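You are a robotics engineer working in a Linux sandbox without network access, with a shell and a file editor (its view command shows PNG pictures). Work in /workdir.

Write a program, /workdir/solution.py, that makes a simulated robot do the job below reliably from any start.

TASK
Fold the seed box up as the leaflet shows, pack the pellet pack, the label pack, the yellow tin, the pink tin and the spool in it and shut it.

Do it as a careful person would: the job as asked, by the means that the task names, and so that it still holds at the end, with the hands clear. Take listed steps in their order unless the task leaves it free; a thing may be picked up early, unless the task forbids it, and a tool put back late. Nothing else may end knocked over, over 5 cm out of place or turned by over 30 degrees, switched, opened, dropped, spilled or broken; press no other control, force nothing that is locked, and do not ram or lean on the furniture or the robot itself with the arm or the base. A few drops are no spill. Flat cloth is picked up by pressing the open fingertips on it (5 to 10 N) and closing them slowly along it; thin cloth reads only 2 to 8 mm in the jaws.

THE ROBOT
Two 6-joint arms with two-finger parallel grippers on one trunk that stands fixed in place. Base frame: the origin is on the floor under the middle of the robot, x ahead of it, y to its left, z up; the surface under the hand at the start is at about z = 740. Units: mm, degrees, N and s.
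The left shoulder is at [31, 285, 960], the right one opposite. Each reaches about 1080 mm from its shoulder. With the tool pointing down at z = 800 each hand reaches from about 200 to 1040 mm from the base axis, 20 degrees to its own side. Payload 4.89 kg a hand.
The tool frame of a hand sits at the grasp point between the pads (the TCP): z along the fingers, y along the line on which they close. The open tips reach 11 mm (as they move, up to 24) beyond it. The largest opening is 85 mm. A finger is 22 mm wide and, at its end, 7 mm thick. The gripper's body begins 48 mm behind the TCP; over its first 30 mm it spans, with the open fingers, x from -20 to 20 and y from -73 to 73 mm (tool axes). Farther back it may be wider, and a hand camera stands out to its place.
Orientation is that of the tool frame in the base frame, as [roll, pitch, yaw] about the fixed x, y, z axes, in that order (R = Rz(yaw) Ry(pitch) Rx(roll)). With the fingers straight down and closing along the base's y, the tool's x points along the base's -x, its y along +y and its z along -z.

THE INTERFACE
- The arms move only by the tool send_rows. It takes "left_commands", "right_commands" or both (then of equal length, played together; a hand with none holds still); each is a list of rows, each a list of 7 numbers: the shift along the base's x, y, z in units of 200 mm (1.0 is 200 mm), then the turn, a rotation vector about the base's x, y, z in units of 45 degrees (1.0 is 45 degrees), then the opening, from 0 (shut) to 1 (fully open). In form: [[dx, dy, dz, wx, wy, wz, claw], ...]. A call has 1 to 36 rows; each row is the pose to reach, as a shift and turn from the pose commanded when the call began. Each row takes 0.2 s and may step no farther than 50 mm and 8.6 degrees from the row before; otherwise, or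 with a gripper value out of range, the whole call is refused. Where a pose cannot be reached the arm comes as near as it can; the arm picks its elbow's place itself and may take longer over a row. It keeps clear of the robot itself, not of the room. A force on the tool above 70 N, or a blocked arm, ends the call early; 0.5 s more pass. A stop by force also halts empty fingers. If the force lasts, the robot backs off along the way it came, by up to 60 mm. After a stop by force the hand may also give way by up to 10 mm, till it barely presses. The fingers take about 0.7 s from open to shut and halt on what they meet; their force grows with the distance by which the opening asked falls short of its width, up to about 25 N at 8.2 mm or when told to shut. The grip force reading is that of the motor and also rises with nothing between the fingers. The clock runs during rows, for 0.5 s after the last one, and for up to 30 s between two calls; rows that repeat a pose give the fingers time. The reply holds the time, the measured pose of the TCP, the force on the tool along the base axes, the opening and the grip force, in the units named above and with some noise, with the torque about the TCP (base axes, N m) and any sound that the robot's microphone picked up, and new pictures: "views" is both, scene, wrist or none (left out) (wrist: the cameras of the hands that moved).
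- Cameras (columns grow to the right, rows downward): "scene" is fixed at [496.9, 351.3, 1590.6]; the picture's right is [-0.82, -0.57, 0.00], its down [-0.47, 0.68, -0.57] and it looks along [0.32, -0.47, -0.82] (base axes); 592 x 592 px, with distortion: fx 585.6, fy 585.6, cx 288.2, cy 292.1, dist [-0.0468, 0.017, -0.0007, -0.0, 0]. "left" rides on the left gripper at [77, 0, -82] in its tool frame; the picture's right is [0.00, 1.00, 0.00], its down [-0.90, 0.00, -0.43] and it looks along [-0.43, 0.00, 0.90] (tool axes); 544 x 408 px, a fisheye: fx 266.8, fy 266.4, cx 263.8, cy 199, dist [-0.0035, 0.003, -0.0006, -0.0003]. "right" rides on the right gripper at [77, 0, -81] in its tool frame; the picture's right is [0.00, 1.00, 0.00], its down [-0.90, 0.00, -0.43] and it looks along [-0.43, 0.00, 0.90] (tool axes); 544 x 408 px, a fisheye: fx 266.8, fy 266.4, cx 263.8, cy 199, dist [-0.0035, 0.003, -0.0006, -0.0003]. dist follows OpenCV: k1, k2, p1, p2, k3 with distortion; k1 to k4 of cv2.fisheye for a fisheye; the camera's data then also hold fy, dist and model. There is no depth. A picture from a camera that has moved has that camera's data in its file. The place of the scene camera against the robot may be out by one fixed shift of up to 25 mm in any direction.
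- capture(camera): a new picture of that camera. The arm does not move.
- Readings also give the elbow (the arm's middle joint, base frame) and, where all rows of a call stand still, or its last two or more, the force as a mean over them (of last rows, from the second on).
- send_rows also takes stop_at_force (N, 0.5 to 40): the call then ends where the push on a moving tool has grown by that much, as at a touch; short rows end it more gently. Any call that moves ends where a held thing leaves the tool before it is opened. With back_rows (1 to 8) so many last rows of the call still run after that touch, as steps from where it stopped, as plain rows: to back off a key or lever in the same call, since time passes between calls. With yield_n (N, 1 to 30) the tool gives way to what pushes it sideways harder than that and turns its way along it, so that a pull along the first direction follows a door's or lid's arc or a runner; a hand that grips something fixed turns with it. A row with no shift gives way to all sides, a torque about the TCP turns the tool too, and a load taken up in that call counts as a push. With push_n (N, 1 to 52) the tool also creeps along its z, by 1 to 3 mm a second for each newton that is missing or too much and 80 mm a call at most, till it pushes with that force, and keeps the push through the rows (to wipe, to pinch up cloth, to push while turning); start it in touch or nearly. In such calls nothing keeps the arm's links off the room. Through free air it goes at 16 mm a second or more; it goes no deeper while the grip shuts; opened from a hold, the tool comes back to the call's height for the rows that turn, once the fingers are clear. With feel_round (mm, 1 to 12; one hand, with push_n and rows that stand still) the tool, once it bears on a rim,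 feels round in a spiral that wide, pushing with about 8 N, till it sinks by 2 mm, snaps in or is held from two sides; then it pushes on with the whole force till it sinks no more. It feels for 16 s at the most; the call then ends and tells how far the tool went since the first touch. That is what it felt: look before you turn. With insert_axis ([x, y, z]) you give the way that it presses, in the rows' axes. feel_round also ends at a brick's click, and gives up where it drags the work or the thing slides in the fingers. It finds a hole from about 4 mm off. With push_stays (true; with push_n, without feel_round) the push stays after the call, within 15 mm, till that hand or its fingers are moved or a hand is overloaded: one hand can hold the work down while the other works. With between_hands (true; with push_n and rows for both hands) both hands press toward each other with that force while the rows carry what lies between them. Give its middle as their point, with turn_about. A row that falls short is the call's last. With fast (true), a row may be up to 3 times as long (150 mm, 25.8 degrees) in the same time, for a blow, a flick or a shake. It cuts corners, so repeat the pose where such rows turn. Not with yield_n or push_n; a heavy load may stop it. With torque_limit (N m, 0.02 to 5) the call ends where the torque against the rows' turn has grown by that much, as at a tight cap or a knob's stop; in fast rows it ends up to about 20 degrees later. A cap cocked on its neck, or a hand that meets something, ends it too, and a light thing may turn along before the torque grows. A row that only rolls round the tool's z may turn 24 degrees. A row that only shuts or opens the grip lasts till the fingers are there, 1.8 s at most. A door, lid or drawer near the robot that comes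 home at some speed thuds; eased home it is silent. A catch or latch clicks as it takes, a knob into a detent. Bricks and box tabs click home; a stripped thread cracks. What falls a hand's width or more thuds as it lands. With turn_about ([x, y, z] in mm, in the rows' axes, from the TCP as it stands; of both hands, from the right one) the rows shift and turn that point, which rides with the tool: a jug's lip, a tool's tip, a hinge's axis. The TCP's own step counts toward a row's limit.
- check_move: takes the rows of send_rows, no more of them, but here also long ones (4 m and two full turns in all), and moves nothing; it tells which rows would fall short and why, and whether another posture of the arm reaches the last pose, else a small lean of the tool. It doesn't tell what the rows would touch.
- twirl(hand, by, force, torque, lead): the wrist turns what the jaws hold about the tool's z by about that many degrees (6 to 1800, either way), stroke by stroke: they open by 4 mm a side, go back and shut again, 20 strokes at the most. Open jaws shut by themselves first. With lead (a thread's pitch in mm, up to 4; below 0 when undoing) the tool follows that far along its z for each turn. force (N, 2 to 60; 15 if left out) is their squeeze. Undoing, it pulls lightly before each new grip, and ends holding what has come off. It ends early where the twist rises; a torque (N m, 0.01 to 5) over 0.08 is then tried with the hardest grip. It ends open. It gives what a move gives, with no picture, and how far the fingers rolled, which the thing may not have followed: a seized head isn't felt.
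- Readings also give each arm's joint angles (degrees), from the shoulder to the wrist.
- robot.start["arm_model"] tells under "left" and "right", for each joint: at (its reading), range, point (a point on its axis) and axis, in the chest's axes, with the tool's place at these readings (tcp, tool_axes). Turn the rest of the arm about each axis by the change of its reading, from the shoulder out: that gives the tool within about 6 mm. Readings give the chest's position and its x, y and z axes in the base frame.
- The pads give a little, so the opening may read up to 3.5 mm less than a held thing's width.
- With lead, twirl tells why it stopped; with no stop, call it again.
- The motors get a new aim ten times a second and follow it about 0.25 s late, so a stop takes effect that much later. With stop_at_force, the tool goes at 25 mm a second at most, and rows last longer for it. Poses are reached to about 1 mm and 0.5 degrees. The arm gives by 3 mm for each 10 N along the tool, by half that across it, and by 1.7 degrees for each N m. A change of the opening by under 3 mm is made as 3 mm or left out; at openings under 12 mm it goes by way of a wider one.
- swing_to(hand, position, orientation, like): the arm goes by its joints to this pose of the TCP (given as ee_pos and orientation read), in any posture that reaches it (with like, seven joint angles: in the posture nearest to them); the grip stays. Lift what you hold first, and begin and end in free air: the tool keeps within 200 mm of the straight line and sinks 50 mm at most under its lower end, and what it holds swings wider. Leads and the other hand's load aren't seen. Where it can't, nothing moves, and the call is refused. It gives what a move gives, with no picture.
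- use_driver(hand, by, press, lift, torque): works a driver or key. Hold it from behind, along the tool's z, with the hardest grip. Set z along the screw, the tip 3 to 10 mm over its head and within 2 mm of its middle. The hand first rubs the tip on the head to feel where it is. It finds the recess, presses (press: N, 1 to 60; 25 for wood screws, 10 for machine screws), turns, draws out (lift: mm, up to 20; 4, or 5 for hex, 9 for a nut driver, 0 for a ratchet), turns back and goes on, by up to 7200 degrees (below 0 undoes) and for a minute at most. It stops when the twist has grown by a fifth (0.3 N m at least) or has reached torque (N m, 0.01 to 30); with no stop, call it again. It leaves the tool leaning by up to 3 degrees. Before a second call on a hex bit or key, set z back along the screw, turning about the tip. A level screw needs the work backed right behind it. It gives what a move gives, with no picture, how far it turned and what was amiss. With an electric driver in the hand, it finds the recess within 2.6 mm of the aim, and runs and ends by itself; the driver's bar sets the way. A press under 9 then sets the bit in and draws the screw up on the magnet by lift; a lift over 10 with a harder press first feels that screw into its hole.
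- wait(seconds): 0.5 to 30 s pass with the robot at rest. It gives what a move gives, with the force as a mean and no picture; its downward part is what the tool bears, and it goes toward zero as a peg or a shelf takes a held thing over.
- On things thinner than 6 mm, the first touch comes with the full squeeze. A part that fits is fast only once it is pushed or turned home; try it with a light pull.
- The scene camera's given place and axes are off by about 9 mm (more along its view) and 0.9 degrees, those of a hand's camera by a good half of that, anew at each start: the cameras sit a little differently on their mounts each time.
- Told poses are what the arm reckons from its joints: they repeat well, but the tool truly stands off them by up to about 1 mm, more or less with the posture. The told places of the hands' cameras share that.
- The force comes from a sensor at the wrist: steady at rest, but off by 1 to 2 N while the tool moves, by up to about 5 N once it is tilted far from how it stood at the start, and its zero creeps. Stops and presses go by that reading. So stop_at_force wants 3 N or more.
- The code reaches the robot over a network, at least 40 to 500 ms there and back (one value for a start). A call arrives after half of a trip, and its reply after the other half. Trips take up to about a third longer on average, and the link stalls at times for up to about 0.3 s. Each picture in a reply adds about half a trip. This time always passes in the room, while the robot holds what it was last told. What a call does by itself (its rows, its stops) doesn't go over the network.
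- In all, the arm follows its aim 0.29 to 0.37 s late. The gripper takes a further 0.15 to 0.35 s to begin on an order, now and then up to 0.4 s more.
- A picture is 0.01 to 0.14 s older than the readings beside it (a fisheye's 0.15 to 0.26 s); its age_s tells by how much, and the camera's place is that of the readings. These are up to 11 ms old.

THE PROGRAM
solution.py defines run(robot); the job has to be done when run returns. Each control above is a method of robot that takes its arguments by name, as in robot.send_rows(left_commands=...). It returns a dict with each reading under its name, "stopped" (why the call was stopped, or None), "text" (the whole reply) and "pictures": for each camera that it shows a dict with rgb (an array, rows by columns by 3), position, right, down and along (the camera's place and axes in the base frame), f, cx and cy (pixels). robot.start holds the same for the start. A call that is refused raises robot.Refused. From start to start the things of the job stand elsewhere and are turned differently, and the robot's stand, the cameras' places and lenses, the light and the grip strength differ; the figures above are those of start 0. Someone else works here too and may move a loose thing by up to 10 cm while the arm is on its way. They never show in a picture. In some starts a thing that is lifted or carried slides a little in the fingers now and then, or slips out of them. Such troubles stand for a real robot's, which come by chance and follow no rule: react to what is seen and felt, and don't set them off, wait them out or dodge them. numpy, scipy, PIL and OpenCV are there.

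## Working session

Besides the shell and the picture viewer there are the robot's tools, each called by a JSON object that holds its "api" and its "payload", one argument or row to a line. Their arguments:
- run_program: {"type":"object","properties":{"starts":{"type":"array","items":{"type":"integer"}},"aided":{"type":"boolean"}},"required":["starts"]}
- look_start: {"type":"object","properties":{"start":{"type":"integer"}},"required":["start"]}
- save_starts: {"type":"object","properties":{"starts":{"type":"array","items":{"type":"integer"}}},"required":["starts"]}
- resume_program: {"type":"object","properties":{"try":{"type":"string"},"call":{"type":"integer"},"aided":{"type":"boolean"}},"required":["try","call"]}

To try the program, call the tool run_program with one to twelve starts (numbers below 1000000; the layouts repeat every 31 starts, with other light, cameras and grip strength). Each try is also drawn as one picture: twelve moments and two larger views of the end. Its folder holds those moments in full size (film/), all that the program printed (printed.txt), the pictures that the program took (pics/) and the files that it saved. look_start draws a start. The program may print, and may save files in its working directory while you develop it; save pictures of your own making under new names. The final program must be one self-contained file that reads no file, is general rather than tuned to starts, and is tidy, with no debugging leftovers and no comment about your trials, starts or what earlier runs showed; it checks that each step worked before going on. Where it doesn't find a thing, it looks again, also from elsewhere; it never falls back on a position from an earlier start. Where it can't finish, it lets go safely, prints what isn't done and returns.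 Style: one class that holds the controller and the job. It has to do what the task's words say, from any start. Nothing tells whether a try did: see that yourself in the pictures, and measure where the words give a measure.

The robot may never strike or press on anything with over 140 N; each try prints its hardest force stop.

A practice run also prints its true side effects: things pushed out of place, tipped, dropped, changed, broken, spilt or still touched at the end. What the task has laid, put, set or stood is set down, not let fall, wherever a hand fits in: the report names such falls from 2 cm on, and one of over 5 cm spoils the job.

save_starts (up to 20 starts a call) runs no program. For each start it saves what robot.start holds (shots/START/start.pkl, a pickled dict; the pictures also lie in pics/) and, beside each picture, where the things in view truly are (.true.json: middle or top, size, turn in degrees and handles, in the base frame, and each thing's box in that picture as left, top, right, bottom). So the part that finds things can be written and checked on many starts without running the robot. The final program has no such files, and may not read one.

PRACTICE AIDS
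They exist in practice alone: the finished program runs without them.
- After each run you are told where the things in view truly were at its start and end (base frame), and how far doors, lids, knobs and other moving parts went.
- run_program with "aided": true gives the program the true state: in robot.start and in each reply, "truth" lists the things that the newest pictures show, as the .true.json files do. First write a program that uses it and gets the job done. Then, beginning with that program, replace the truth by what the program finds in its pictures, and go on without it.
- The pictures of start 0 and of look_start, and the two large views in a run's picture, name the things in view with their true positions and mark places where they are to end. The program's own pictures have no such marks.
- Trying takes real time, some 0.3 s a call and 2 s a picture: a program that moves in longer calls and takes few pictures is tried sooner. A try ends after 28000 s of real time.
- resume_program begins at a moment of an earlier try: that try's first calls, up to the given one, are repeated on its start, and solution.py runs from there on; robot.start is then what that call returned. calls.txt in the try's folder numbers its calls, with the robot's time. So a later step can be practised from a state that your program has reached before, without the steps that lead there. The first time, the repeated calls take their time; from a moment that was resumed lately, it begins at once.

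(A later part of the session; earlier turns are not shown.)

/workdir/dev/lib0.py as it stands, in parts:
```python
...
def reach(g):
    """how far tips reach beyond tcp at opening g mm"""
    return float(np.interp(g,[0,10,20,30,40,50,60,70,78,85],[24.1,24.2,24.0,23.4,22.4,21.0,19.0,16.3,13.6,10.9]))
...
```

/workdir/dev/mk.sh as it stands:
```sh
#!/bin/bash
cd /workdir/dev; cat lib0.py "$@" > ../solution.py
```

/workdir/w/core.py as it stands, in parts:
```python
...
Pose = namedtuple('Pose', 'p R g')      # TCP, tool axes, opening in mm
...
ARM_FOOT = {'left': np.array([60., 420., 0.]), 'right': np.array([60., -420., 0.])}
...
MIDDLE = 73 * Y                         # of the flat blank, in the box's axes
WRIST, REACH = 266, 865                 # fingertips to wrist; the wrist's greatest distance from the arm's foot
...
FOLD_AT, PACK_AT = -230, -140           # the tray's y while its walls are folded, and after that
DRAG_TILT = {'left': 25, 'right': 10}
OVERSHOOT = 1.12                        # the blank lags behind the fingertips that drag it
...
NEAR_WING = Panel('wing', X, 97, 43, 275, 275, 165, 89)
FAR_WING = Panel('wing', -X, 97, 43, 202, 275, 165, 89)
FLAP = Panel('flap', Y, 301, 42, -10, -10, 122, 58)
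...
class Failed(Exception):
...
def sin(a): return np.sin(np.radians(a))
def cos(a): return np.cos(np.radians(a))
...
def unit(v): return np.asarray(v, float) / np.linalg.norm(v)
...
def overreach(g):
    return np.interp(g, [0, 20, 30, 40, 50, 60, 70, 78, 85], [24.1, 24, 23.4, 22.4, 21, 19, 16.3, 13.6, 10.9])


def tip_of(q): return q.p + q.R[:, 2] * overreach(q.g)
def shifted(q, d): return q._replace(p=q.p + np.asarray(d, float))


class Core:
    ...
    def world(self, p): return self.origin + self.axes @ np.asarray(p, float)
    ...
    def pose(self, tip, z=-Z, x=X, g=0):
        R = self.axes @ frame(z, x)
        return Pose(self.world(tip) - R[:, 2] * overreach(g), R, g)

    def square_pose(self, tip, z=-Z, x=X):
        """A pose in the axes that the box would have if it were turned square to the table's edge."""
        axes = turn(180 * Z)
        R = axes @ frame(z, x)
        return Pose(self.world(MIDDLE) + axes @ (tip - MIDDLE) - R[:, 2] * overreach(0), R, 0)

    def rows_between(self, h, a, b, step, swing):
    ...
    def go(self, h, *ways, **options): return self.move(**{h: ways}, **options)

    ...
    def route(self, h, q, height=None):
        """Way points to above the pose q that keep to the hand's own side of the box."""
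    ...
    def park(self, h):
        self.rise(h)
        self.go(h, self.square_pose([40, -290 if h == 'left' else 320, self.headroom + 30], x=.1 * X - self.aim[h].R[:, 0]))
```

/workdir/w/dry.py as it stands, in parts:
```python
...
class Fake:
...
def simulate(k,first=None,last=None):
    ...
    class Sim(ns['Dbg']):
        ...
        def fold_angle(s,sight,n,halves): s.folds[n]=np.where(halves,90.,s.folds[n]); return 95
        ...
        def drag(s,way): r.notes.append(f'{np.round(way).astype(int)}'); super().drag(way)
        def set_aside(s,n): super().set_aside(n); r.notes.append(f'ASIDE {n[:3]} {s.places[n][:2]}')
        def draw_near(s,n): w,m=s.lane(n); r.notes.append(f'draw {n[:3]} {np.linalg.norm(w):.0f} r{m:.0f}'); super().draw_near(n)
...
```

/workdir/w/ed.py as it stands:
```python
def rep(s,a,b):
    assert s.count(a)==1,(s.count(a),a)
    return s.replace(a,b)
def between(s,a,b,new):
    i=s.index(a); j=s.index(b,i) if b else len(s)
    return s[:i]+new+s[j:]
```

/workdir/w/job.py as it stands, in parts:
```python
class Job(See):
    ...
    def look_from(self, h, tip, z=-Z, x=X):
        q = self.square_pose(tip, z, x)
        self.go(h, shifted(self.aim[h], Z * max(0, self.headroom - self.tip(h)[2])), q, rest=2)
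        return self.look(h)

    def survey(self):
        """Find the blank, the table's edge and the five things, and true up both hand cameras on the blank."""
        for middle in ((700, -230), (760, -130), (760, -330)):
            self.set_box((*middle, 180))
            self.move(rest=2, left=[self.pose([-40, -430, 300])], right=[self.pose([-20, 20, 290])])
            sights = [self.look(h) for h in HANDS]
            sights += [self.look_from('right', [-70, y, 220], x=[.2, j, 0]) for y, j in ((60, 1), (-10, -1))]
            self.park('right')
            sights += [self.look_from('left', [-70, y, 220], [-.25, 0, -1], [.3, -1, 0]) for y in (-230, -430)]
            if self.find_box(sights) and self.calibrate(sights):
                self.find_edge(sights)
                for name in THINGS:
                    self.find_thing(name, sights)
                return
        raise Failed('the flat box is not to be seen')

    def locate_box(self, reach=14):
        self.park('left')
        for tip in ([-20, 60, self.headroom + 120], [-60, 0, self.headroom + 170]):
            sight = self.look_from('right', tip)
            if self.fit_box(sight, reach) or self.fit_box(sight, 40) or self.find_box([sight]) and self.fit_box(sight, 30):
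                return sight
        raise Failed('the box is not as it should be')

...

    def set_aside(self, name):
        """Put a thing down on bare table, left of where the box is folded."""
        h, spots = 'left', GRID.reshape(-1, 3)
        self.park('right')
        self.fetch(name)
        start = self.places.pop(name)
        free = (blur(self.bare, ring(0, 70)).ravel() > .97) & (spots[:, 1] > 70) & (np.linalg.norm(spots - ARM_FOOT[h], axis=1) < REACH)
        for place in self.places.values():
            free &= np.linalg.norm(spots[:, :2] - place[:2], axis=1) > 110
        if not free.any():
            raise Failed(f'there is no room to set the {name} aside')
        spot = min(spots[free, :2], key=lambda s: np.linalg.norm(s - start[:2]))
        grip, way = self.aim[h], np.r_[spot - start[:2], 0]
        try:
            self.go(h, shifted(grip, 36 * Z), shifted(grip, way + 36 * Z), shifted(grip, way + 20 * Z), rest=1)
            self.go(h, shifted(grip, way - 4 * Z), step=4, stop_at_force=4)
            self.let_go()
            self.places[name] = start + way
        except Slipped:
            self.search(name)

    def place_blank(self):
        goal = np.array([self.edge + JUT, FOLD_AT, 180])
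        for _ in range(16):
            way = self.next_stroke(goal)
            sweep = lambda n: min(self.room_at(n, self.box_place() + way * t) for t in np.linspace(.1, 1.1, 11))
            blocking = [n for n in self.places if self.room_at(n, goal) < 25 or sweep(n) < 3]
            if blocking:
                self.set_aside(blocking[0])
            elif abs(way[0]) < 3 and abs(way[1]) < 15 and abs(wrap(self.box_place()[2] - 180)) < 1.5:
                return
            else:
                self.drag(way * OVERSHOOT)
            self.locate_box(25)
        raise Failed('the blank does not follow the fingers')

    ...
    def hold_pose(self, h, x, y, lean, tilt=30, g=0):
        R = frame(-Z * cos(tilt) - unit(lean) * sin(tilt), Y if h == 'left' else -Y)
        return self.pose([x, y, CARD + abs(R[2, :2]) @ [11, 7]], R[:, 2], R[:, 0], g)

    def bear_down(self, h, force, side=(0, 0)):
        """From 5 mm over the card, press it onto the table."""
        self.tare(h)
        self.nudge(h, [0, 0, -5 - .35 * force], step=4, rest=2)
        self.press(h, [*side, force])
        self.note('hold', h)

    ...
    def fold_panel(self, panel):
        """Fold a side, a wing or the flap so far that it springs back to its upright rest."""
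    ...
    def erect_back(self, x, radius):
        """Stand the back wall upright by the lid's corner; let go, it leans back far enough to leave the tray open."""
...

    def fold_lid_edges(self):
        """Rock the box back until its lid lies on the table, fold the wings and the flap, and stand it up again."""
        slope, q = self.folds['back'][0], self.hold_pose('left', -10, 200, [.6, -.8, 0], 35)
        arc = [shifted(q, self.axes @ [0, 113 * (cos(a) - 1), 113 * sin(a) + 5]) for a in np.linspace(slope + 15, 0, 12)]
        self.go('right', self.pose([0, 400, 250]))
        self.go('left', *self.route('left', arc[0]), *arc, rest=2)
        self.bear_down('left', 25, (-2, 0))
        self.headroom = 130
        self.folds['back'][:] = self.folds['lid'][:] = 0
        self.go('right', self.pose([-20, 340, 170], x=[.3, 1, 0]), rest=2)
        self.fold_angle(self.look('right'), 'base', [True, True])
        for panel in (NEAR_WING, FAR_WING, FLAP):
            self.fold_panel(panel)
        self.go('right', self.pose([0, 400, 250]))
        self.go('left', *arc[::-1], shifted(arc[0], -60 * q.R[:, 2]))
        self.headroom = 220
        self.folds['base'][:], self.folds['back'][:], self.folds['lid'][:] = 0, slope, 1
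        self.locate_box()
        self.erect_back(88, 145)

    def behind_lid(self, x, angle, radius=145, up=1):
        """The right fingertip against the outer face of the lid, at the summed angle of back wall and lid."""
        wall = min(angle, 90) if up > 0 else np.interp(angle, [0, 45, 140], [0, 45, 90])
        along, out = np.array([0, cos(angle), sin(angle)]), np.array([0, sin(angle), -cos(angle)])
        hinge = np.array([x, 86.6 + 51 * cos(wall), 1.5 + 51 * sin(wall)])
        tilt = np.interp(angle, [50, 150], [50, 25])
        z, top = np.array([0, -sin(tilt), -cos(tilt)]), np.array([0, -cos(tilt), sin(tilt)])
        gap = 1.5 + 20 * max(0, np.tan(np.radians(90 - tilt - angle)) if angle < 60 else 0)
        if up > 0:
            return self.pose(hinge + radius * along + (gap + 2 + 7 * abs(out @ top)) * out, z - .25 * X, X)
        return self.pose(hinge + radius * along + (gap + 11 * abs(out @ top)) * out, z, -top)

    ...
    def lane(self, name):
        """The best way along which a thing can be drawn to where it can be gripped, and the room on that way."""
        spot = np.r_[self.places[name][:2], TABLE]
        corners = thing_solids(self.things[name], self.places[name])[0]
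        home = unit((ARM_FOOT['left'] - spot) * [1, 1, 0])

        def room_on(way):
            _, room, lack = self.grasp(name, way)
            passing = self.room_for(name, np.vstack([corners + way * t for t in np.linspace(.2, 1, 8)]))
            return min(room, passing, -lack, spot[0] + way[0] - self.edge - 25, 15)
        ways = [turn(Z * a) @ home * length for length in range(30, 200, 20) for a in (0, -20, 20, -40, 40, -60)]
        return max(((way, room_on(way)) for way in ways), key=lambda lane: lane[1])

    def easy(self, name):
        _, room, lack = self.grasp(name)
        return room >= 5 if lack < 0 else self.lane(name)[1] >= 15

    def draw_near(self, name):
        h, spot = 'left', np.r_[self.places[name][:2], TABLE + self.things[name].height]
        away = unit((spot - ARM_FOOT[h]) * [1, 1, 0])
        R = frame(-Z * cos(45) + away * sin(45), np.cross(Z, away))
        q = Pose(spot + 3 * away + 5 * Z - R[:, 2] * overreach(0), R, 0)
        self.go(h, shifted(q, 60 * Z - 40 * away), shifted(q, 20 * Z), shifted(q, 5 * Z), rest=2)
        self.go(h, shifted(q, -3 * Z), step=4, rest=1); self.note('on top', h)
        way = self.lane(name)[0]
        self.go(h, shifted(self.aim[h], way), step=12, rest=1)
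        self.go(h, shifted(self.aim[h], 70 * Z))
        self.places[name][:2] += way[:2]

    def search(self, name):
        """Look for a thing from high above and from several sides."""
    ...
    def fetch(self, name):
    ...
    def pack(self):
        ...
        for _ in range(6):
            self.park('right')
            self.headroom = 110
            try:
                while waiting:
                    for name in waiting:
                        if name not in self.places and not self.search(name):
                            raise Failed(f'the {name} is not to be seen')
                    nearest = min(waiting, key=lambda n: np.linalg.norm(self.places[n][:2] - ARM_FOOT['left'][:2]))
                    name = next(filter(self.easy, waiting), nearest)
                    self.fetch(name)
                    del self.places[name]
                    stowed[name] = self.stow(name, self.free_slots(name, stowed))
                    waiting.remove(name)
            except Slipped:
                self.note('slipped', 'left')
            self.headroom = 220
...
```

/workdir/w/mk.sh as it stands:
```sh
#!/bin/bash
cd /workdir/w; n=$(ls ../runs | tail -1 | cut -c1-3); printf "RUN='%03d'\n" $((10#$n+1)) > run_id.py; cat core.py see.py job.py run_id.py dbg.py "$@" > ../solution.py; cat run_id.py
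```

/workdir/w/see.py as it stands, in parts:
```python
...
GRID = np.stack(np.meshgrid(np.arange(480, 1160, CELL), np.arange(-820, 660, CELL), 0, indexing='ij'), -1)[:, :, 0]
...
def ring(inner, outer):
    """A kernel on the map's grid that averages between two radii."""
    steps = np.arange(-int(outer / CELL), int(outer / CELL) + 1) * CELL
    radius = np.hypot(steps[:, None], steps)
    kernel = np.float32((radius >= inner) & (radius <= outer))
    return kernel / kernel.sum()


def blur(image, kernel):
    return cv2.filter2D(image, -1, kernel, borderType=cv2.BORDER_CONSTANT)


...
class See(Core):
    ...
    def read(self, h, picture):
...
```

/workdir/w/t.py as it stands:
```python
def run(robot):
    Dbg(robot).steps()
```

View /workdir/runs/058_start43/film.png

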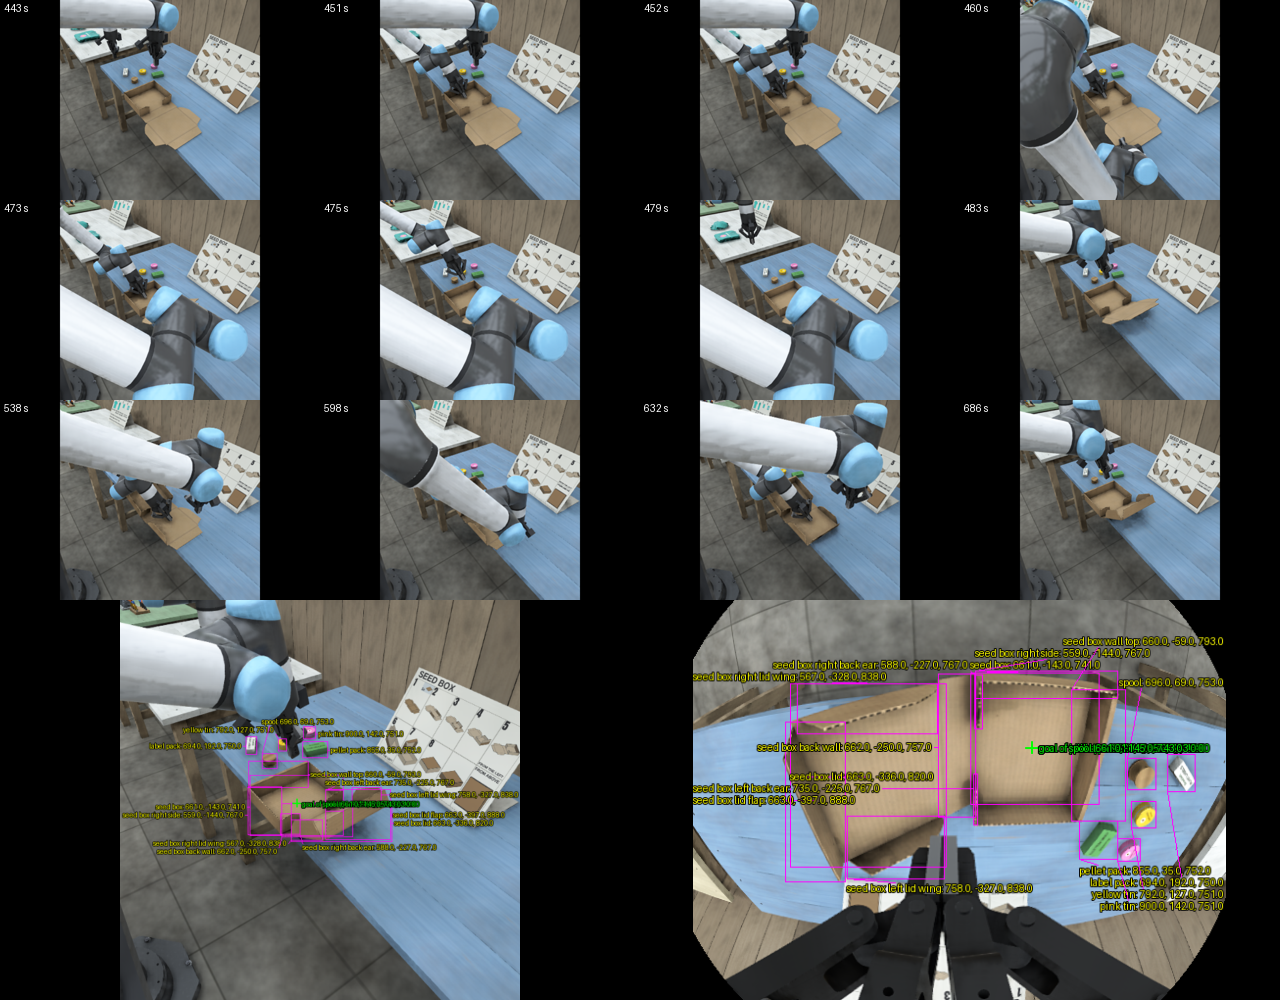

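```bash
cd /workdir/w; cat > /tmp/e.py <<'E'
from ed import *
s=open('job.py').read()
s=rep(s,"""        self.park('left')
        if self.fold_angle(self.look_from('right', [70, 120, 250], [-.2, 0, -1]), 'back', [True, True]) < 15:
""","""        self.folds['back'][:], self.folds['lid'][:] = LID_SLOPE, 1
        if self.fold_angle(self.locate_box(), 'back', [True, True]) < LID_SLOPE / 2:
""")
s=between(s,"    def fold_lid_edges(","    def behind_lid(",'''    def fold_lid_edges(self):
        """Press the lid down on the table, which rocks the tray back, fold its wings and flap, and stand it up again."""
        q = self.hold_pose('left', -10, 200, [.6, -.8, 0], 35)
        arc = [shifted(q, self.axes @ [0, 113 * (cos(a) - 1), 113 * sin(a) + 5]) for a in np.linspace(LID_SLOPE + 15, 0, 12)]
        self.go('right', self.pose([0, 400, 250]))
        self.go('left', *self.route('left', arc[0]), *arc, rest=2)
        self.bear_down('left', 25, (-2, 0))
        self.headroom = 130
        self.folds['base'][:], self.folds['back'][:], self.folds['lid'][:] = 16, 0, 0
        for panel in (NEAR_WING, FAR_WING, FLAP):
            self.fold_panel(panel)
        self.go('right', self.pose([0, 400, 250]))
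        self.go('left', *arc[::-1], shifted(arc[0], -60 * q.R[:, 2]))
        self.folds['base'][:], self.folds['back'][:] = 0, 16
        self.headroom = 190
        self.locate_box()
        self.erect_back(88, 145)

''')
s=between(s,"    def set_aside(","        grip, way = self.aim[h]",'''    def free_spot(self, name):
        """The nearest bare place left of the box that is in reach and out of the other things' way, if there is one."""
        spots, foot = GRID.reshape(-1, 3)[:, :2], ARM_FOOT['left'][:2]
        distance = lambda point: np.linalg.norm(spots - point, axis=1)
        free = (blur(self.bare, ring(0, 60)).ravel() > .97) & (spots[:, 1] > 70) & (distance(foot) < REACH)
        for other in self.places.keys() - {name}:
            place = self.places[other][:2]
            for way in np.linspace(0, max(0, np.linalg.norm(foot - place) - REACH + 60), 4):
                free &= distance(place + way * unit(foot - place)) > 110
        return spots[free][distance(self.places[name][:2])[free].argmin()] if free.any() else None

    def set_aside(self, name):
        """Move a thing out of the way; False if there is no room for it."""
        h, spot = 'left', self.free_spot(name)
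        if spot is None:
            return False
        self.fetch(name)
        start = self.places.pop(name)
''')
s=rep(s,"""        except Slipped:
            self.search(name)
""","""        except Slipped:
            self.search(name)
        return True
""")
s=rep(s,"""                self.set_aside(blocking[0])
""","""                self.park('right')
                if not self.set_aside(blocking[0]):
                    raise Failed(f'there is no room to set the {blocking[0]} aside')
""")
s=rep(s,"""    def draw_near(self""",'''    def blocker(self, name):
        """The thing to take away first when this one is hemmed in."""
        places = self.places
        others = [n for n in sorted(places, key=lambda n: np.linalg.norm((places[n] - places[name])[:2]))[1:] if self.easy(n)]

        def helps(other):
            self.places = {n: p for n, p in places.items() if n != other}
            freed, self.places = self.easy(name), places
            return freed
        return max(others, key=helps, default=None)

    def make_way(self, name):
        """Set aside what hems a thing in. Tell which thing to pack next: this one, unless there is no room for that."""
        for _ in range(4):
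            other = None if self.easy(name) else self.blocker(name)
            if other is None:
                break
            if not self.set_aside(other):
                return other
        return name

    def draw_near(self''')
s=between(s,"                    nearest = min(waiting","                    self.fetch(name)\n                    del","                    name = self.make_way(waiting[0])\n")
open('job.py','w').write(s)
s=open('core.py').read()
s=rep(s,"DRAG_TILT = ","LID_SLOPE = 36                          # to which the back wall springs back from upright\nDRAG_TILT = ")
s=rep(s,"""        return Pose(self.world(MIDDLE) + axes @ (tip - MIDDLE) - R[:, 2] * overreach(0), R, 0)
""","""        q = Pose(self.world(MIDDLE) + axes @ (tip - MIDDLE) - R[:, 2] * overreach(0), R, 0)
        arm = (tip_of(q) - WRIST * R[:, 2] - ARM_FOOT[h]) * [1, 1, 0]
        return shifted(q, -unit(arm) * max(0, np.linalg.norm(arm) - REACH))
""")
s=rep(s,"def square_pose(self, tip","def square_pose(self, h, tip")
s=rep(s,'''"""A pose in the axes that the box would have if it were turned square to the table's edge."""''','''"""A pose in the axes that the box would have if it lay square to the table's edge, kept within reach."""''')
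s=rep(s,"self.square_pose([40","self.square_pose(h, [40")
open('core.py','w').write(s)
s=open('job.py').read()
s=rep(s,"self.square_pose(tip","self.square_pose(h, tip")
open('job.py','w').write(s)
s=open('dry.py').read()
s=rep(s,"""def set_aside(s,n): super().set_aside(n); r.notes.append(f'ASIDE {n[:3]} {s.places[n][:2]}')""","""def set_aside(s,n): ok=super().set_aside(n); r.notes.append(f'ASIDE {n[:3]} {s.places[n][:2]}' if ok else 'NOROOM'); return ok""")
open('dry.py','w').write(s)
E
PYTHONPATH=. python /tmp/e.py; ./mk.sh t.py; time OMP_NUM_THREADS=1 N=2 python dry.py L | sed 's/r15 //g; s/ calls//' | cut -c1-220
```

```text
RUN='059'
0: 321 911s [-158   84    8] pel ASIDE yel [688.  72.] draw lab 70 lab yel pin draw spo 50 spo
1: 316 890s [-122   83  -11] ASIDE spo [720. 196.] draw pel 170 pel lab yel pin spo
2: 308 871s [-86 -59   3] draw pel 70 pel lab yel pin spo
3: 308 871s [-133   -2  -16] draw pel 50 pel lab yel pin spo
4: 321 899s ASIDE pel [656.  80.] [-92  55  -4] pel draw lab 130 lab yel pin spo
5: 308 872s [-180  -71  -20] draw pel 90 pel lab yel pin spo
6: 313 886s [-106  -12   20] draw pel 150 pel draw lab 30 lab yel pin spo
7: 308 872s [-85 -65  25] pel lab draw yel 70 yel pin spo
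8: 321 899s ASIDE pel [740. 288.] [-157 -100   -3] pel lab yel pin draw spo 70 spo
9: 308 872s [-101   17    8] pel lab yel draw pin 70 pin spo
10: 303 859s [-167  -12   -4] pel lab yel pin spo
11: 316 893s [-206 -109   25] pel ASIDE yel [692. 340.] draw lab 30 lab yel pin spo
12: 316 882s ASIDE yel [776. 268.] [-81  66  13] pel lab yel pin spo
13: 321 897s ASIDE spo [656.  72.] [-153   20   16] pel draw lab 130 lab yel r14 pin spo
14: 329 914s ASIDE pel [660.  96.] [-143   39   24] pel ASIDE yel [752. 228.] draw lab 70 lab yel pin spo
15: 308 873s [-105   68   21] pel draw lab 50 lab yel r12 pin spo
16: 303 861s [-166    3    9] pel lab yel pin spo
17: 303 863s [-100 -183   10] pel lab yel pin spo
18: 303 859s [-128  -81    1] pel lab yel pin spo
19: 303 866s [-205 -104   19] pel lab yel pin spo
20: 303 866s [-124 -271  -34] pel lab yel pin spo
21: 308 877s [-111   -2   26] pel draw lab 110 lab yel pin spo
22: 311 874s [-178   25   29] [-71  10  12] pel lab yel pin spo
23: 308 872s [-127   43   31] pel draw lab 130 lab yel pin spo
24: 313 887s [-121  -32   -4] draw pel 30 pel lab draw yel 90 yel pin spo
25: 329 920s ASIDE yel [728. 208.] [-185  -21  -18] ASIDE lab [864. 208.] draw pel 110 pel lab yel pin spo
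26: 303 863s [-156 -110    2] pel lab yel pin spo
27: 308 876s [-113   22  -31] draw pel 50 pel lab yel pin spo
28: 343 956s [-114 -196    0] [-56  27 -50] [-21  59 -50] [  2  60 -50] [ 50  38 -50] [ -5  55 -17] pel lab yel pin spo
29: 308 876s [-153  -64  -17] draw pel 50 pel lab yel pin spo
30: 308 880s [-112 -142  -16] pel lab yel draw pin 70 pin spo
real	1m18.686s
user	2m31.499s
sys	0m0.159s
```

```bash
cd /workdir/w; OMP_NUM_THREADS=1 N=2 timeout 560 python dry.py L $(seq 100 199) > /tmp/dry100.txt 2>&1; wc -l /tmp/dry100.txt; grep -c ASIDE /tmp/dry100.txt; grep -E 'FAILED|!!|r-|r[0-4] |NOROOM|ASIDE.*ASIDE.*ASIDE' /tmp/dry100.txt | sed 's/r15 //g; s/ calls//' | cut -c1-260 | head -40
```

```text
100 /tmp/dry100.txt
23
100: 374 1015s ASIDE pin [692.  72.] ASIDE spo [644. 172.] [-73  18   0] [55 30 50] [18 60 50] [-30  55  50] [-77  71  44] ASIDE lab [724. 248.] draw pel 170 pel lab yel pin spo
111: 340 939s [-161 -152   22] ASIDE spo [912. 288.] ASIDE spo [912. 288.] ASIDE spo [912. 288.] ASIDE spo [912. 288.] draw pel 190 pel lab yel pin spo
```

```bash
cd /workdir/w; cat > /tmp/e.py <<'E'
from ed import *
s=open('job.py').read()
s=between(s,"    def blocker(","    def draw_near(",'''    def blocker(self, name):
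        """The thing that hems this one in, if any: the first that spoils the grasp as the others are counted in one by one."""
        places = self.places
        order = [name] + sorted((n for n in places if n != name), key=self.easy)
        for count, other in enumerate(order, 1):
            self.places = {n: places[n] for n in order[:count]}
            hemmed_in, self.places = not self.easy(name), places
            if hemmed_in:
                return None if other == name else other

    def make_way(self, name):
        """Set aside what hems a thing in. Tell which thing to pack next: this one, unless there is no room for that."""
        for _ in range(3):
            other = None if self.easy(name) else self.blocker(name)
            if other is None:
                break
            if not self.set_aside(other):
                return other
        return name

''')
s=rep(s,"range(30, 200, 20)","range(30, 240, 20)")
open('job.py','w').write(s)
E
PYTHONPATH=. python /tmp/e.py; ./mk.sh t.py; time OMP_NUM_THREADS=1 N=2 python dry.py L 0 1 11 14 25 100 111 103 108 | sed 's/r15 //g; s/ calls//' | cut -c1-220
```

```text
RUN='059'
0: 329 925s [-158   84    8] pel ASIDE pin [896. 272.] draw spo 50 ASIDE spo [696. 140.] draw lab 130 lab yel pin spo
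1: 316 890s [-122   83  -11] ASIDE spo [720. 196.] draw pel 170 pel lab yel pin spo
11: 316 893s [-206 -109   25] pel ASIDE yel [692. 340.] draw lab 30 lab yel pin spo
14: 329 920s ASIDE pel [660.  96.] [-143   39   24] pel ASIDE spo [780. 260.] draw lab 190 lab yel pin spo
25: 321 902s ASIDE yel [728. 208.] [-185  -21  -18] draw pel 210 pel lab yel pin spo
100: 366 1003s ASIDE pin [692.  72.] ASIDE spo [644. 172.] [-73  18   0] [55 30 50] [18 60 50] [-30  55  50] [-77  71  44] draw pel 210 pel lab yel pin spo
111: 308 883s [-161 -152   22] draw pel 230 pel lab yel pin spo
103: 316 893s [-106 -228   19] ASIDE yel [748. 316.] draw pel 70 pel lab yel pin spo
108: 316 893s [-61 -43  -9] ASIDE spo [760.  72.] draw pel 150 pel lab yel pin spo
real	0m28.718s
user	0m54.230s
sys	0m0.095s
```

```bash
cd /workdir/w; cat > /tmp/e.py <<'E'
from ed import *
s=open('job.py').read()
s=between(s,"    def blocker(","    def draw_near(",'''    def easy_among(self, name, others):
        places, self.places = self.places, {n: self.places[n] for n in (name, *others)}
        easy, self.places = self.easy(name), places
        return easy

    def make_way(self, name):
        """Set aside what hems a thing in. Tell which thing to pack next: this one, unless there is no room for that."""
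        for _ in range(3):
            others = sorted(self.places, key=lambda n: np.linalg.norm((self.places[n] - self.places[name])[:2]))[1:]
            if self.easy(name) or not self.easy_among(name, []):
                break
            other = max(filter(self.easy, others), key=lambda n: self.easy_among(name, set(others) - {n}), default=name)
            if other == name or not self.set_aside(other):
                return other
        return name

''')
open('job.py','w').write(s)
E
PYTHONPATH=. python /tmp/e.py; ./mk.sh t.py; time OMP_NUM_THREADS=1 N=2 python dry.py L 0 1 11 14 25 100 111 103 108 | sed 's/r15 //g; s/ calls//' | cut -c1-220
```

```text
RUN='059'
0: 321 911s [-158   84    8] pel ASIDE yel [688.  72.] draw lab 70 lab yel pin draw spo 50 spo
1: 316 890s [-122   83  -11] ASIDE spo [720. 196.] draw pel 170 pel lab yel pin spo
11: 316 893s [-206 -109   25] pel ASIDE yel [692. 340.] draw lab 30 lab yel pin spo
14: 329 914s ASIDE pel [660.  96.] [-143   39   24] pel ASIDE yel [752. 228.] draw lab 70 lab yel pin spo
25: 321 902s ASIDE yel [728. 208.] [-185  -21  -18] draw pel 210 pel lab yel pin spo
100: 366 1003s ASIDE pin [692.  72.] ASIDE spo [644. 172.] [-73  18   0] [55 30 50] [18 60 50] [-30  55  50] [-77  71  44] draw pel 210 pel lab yel pin spo
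111: 308 883s [-161 -152   22] draw pel 230 pel lab yel pin spo
103: 316 893s [-106 -228   19] ASIDE yel [748. 316.] draw pel 70 pel lab yel pin spo
108: 324 906s [-61 -43  -9] ASIDE pin [904. 260.] ASIDE lab [712. 160.] draw pel 110 pel lab yel pin spo
real	0m28.849s
user	0m52.711s
sys	0m0.093s
```

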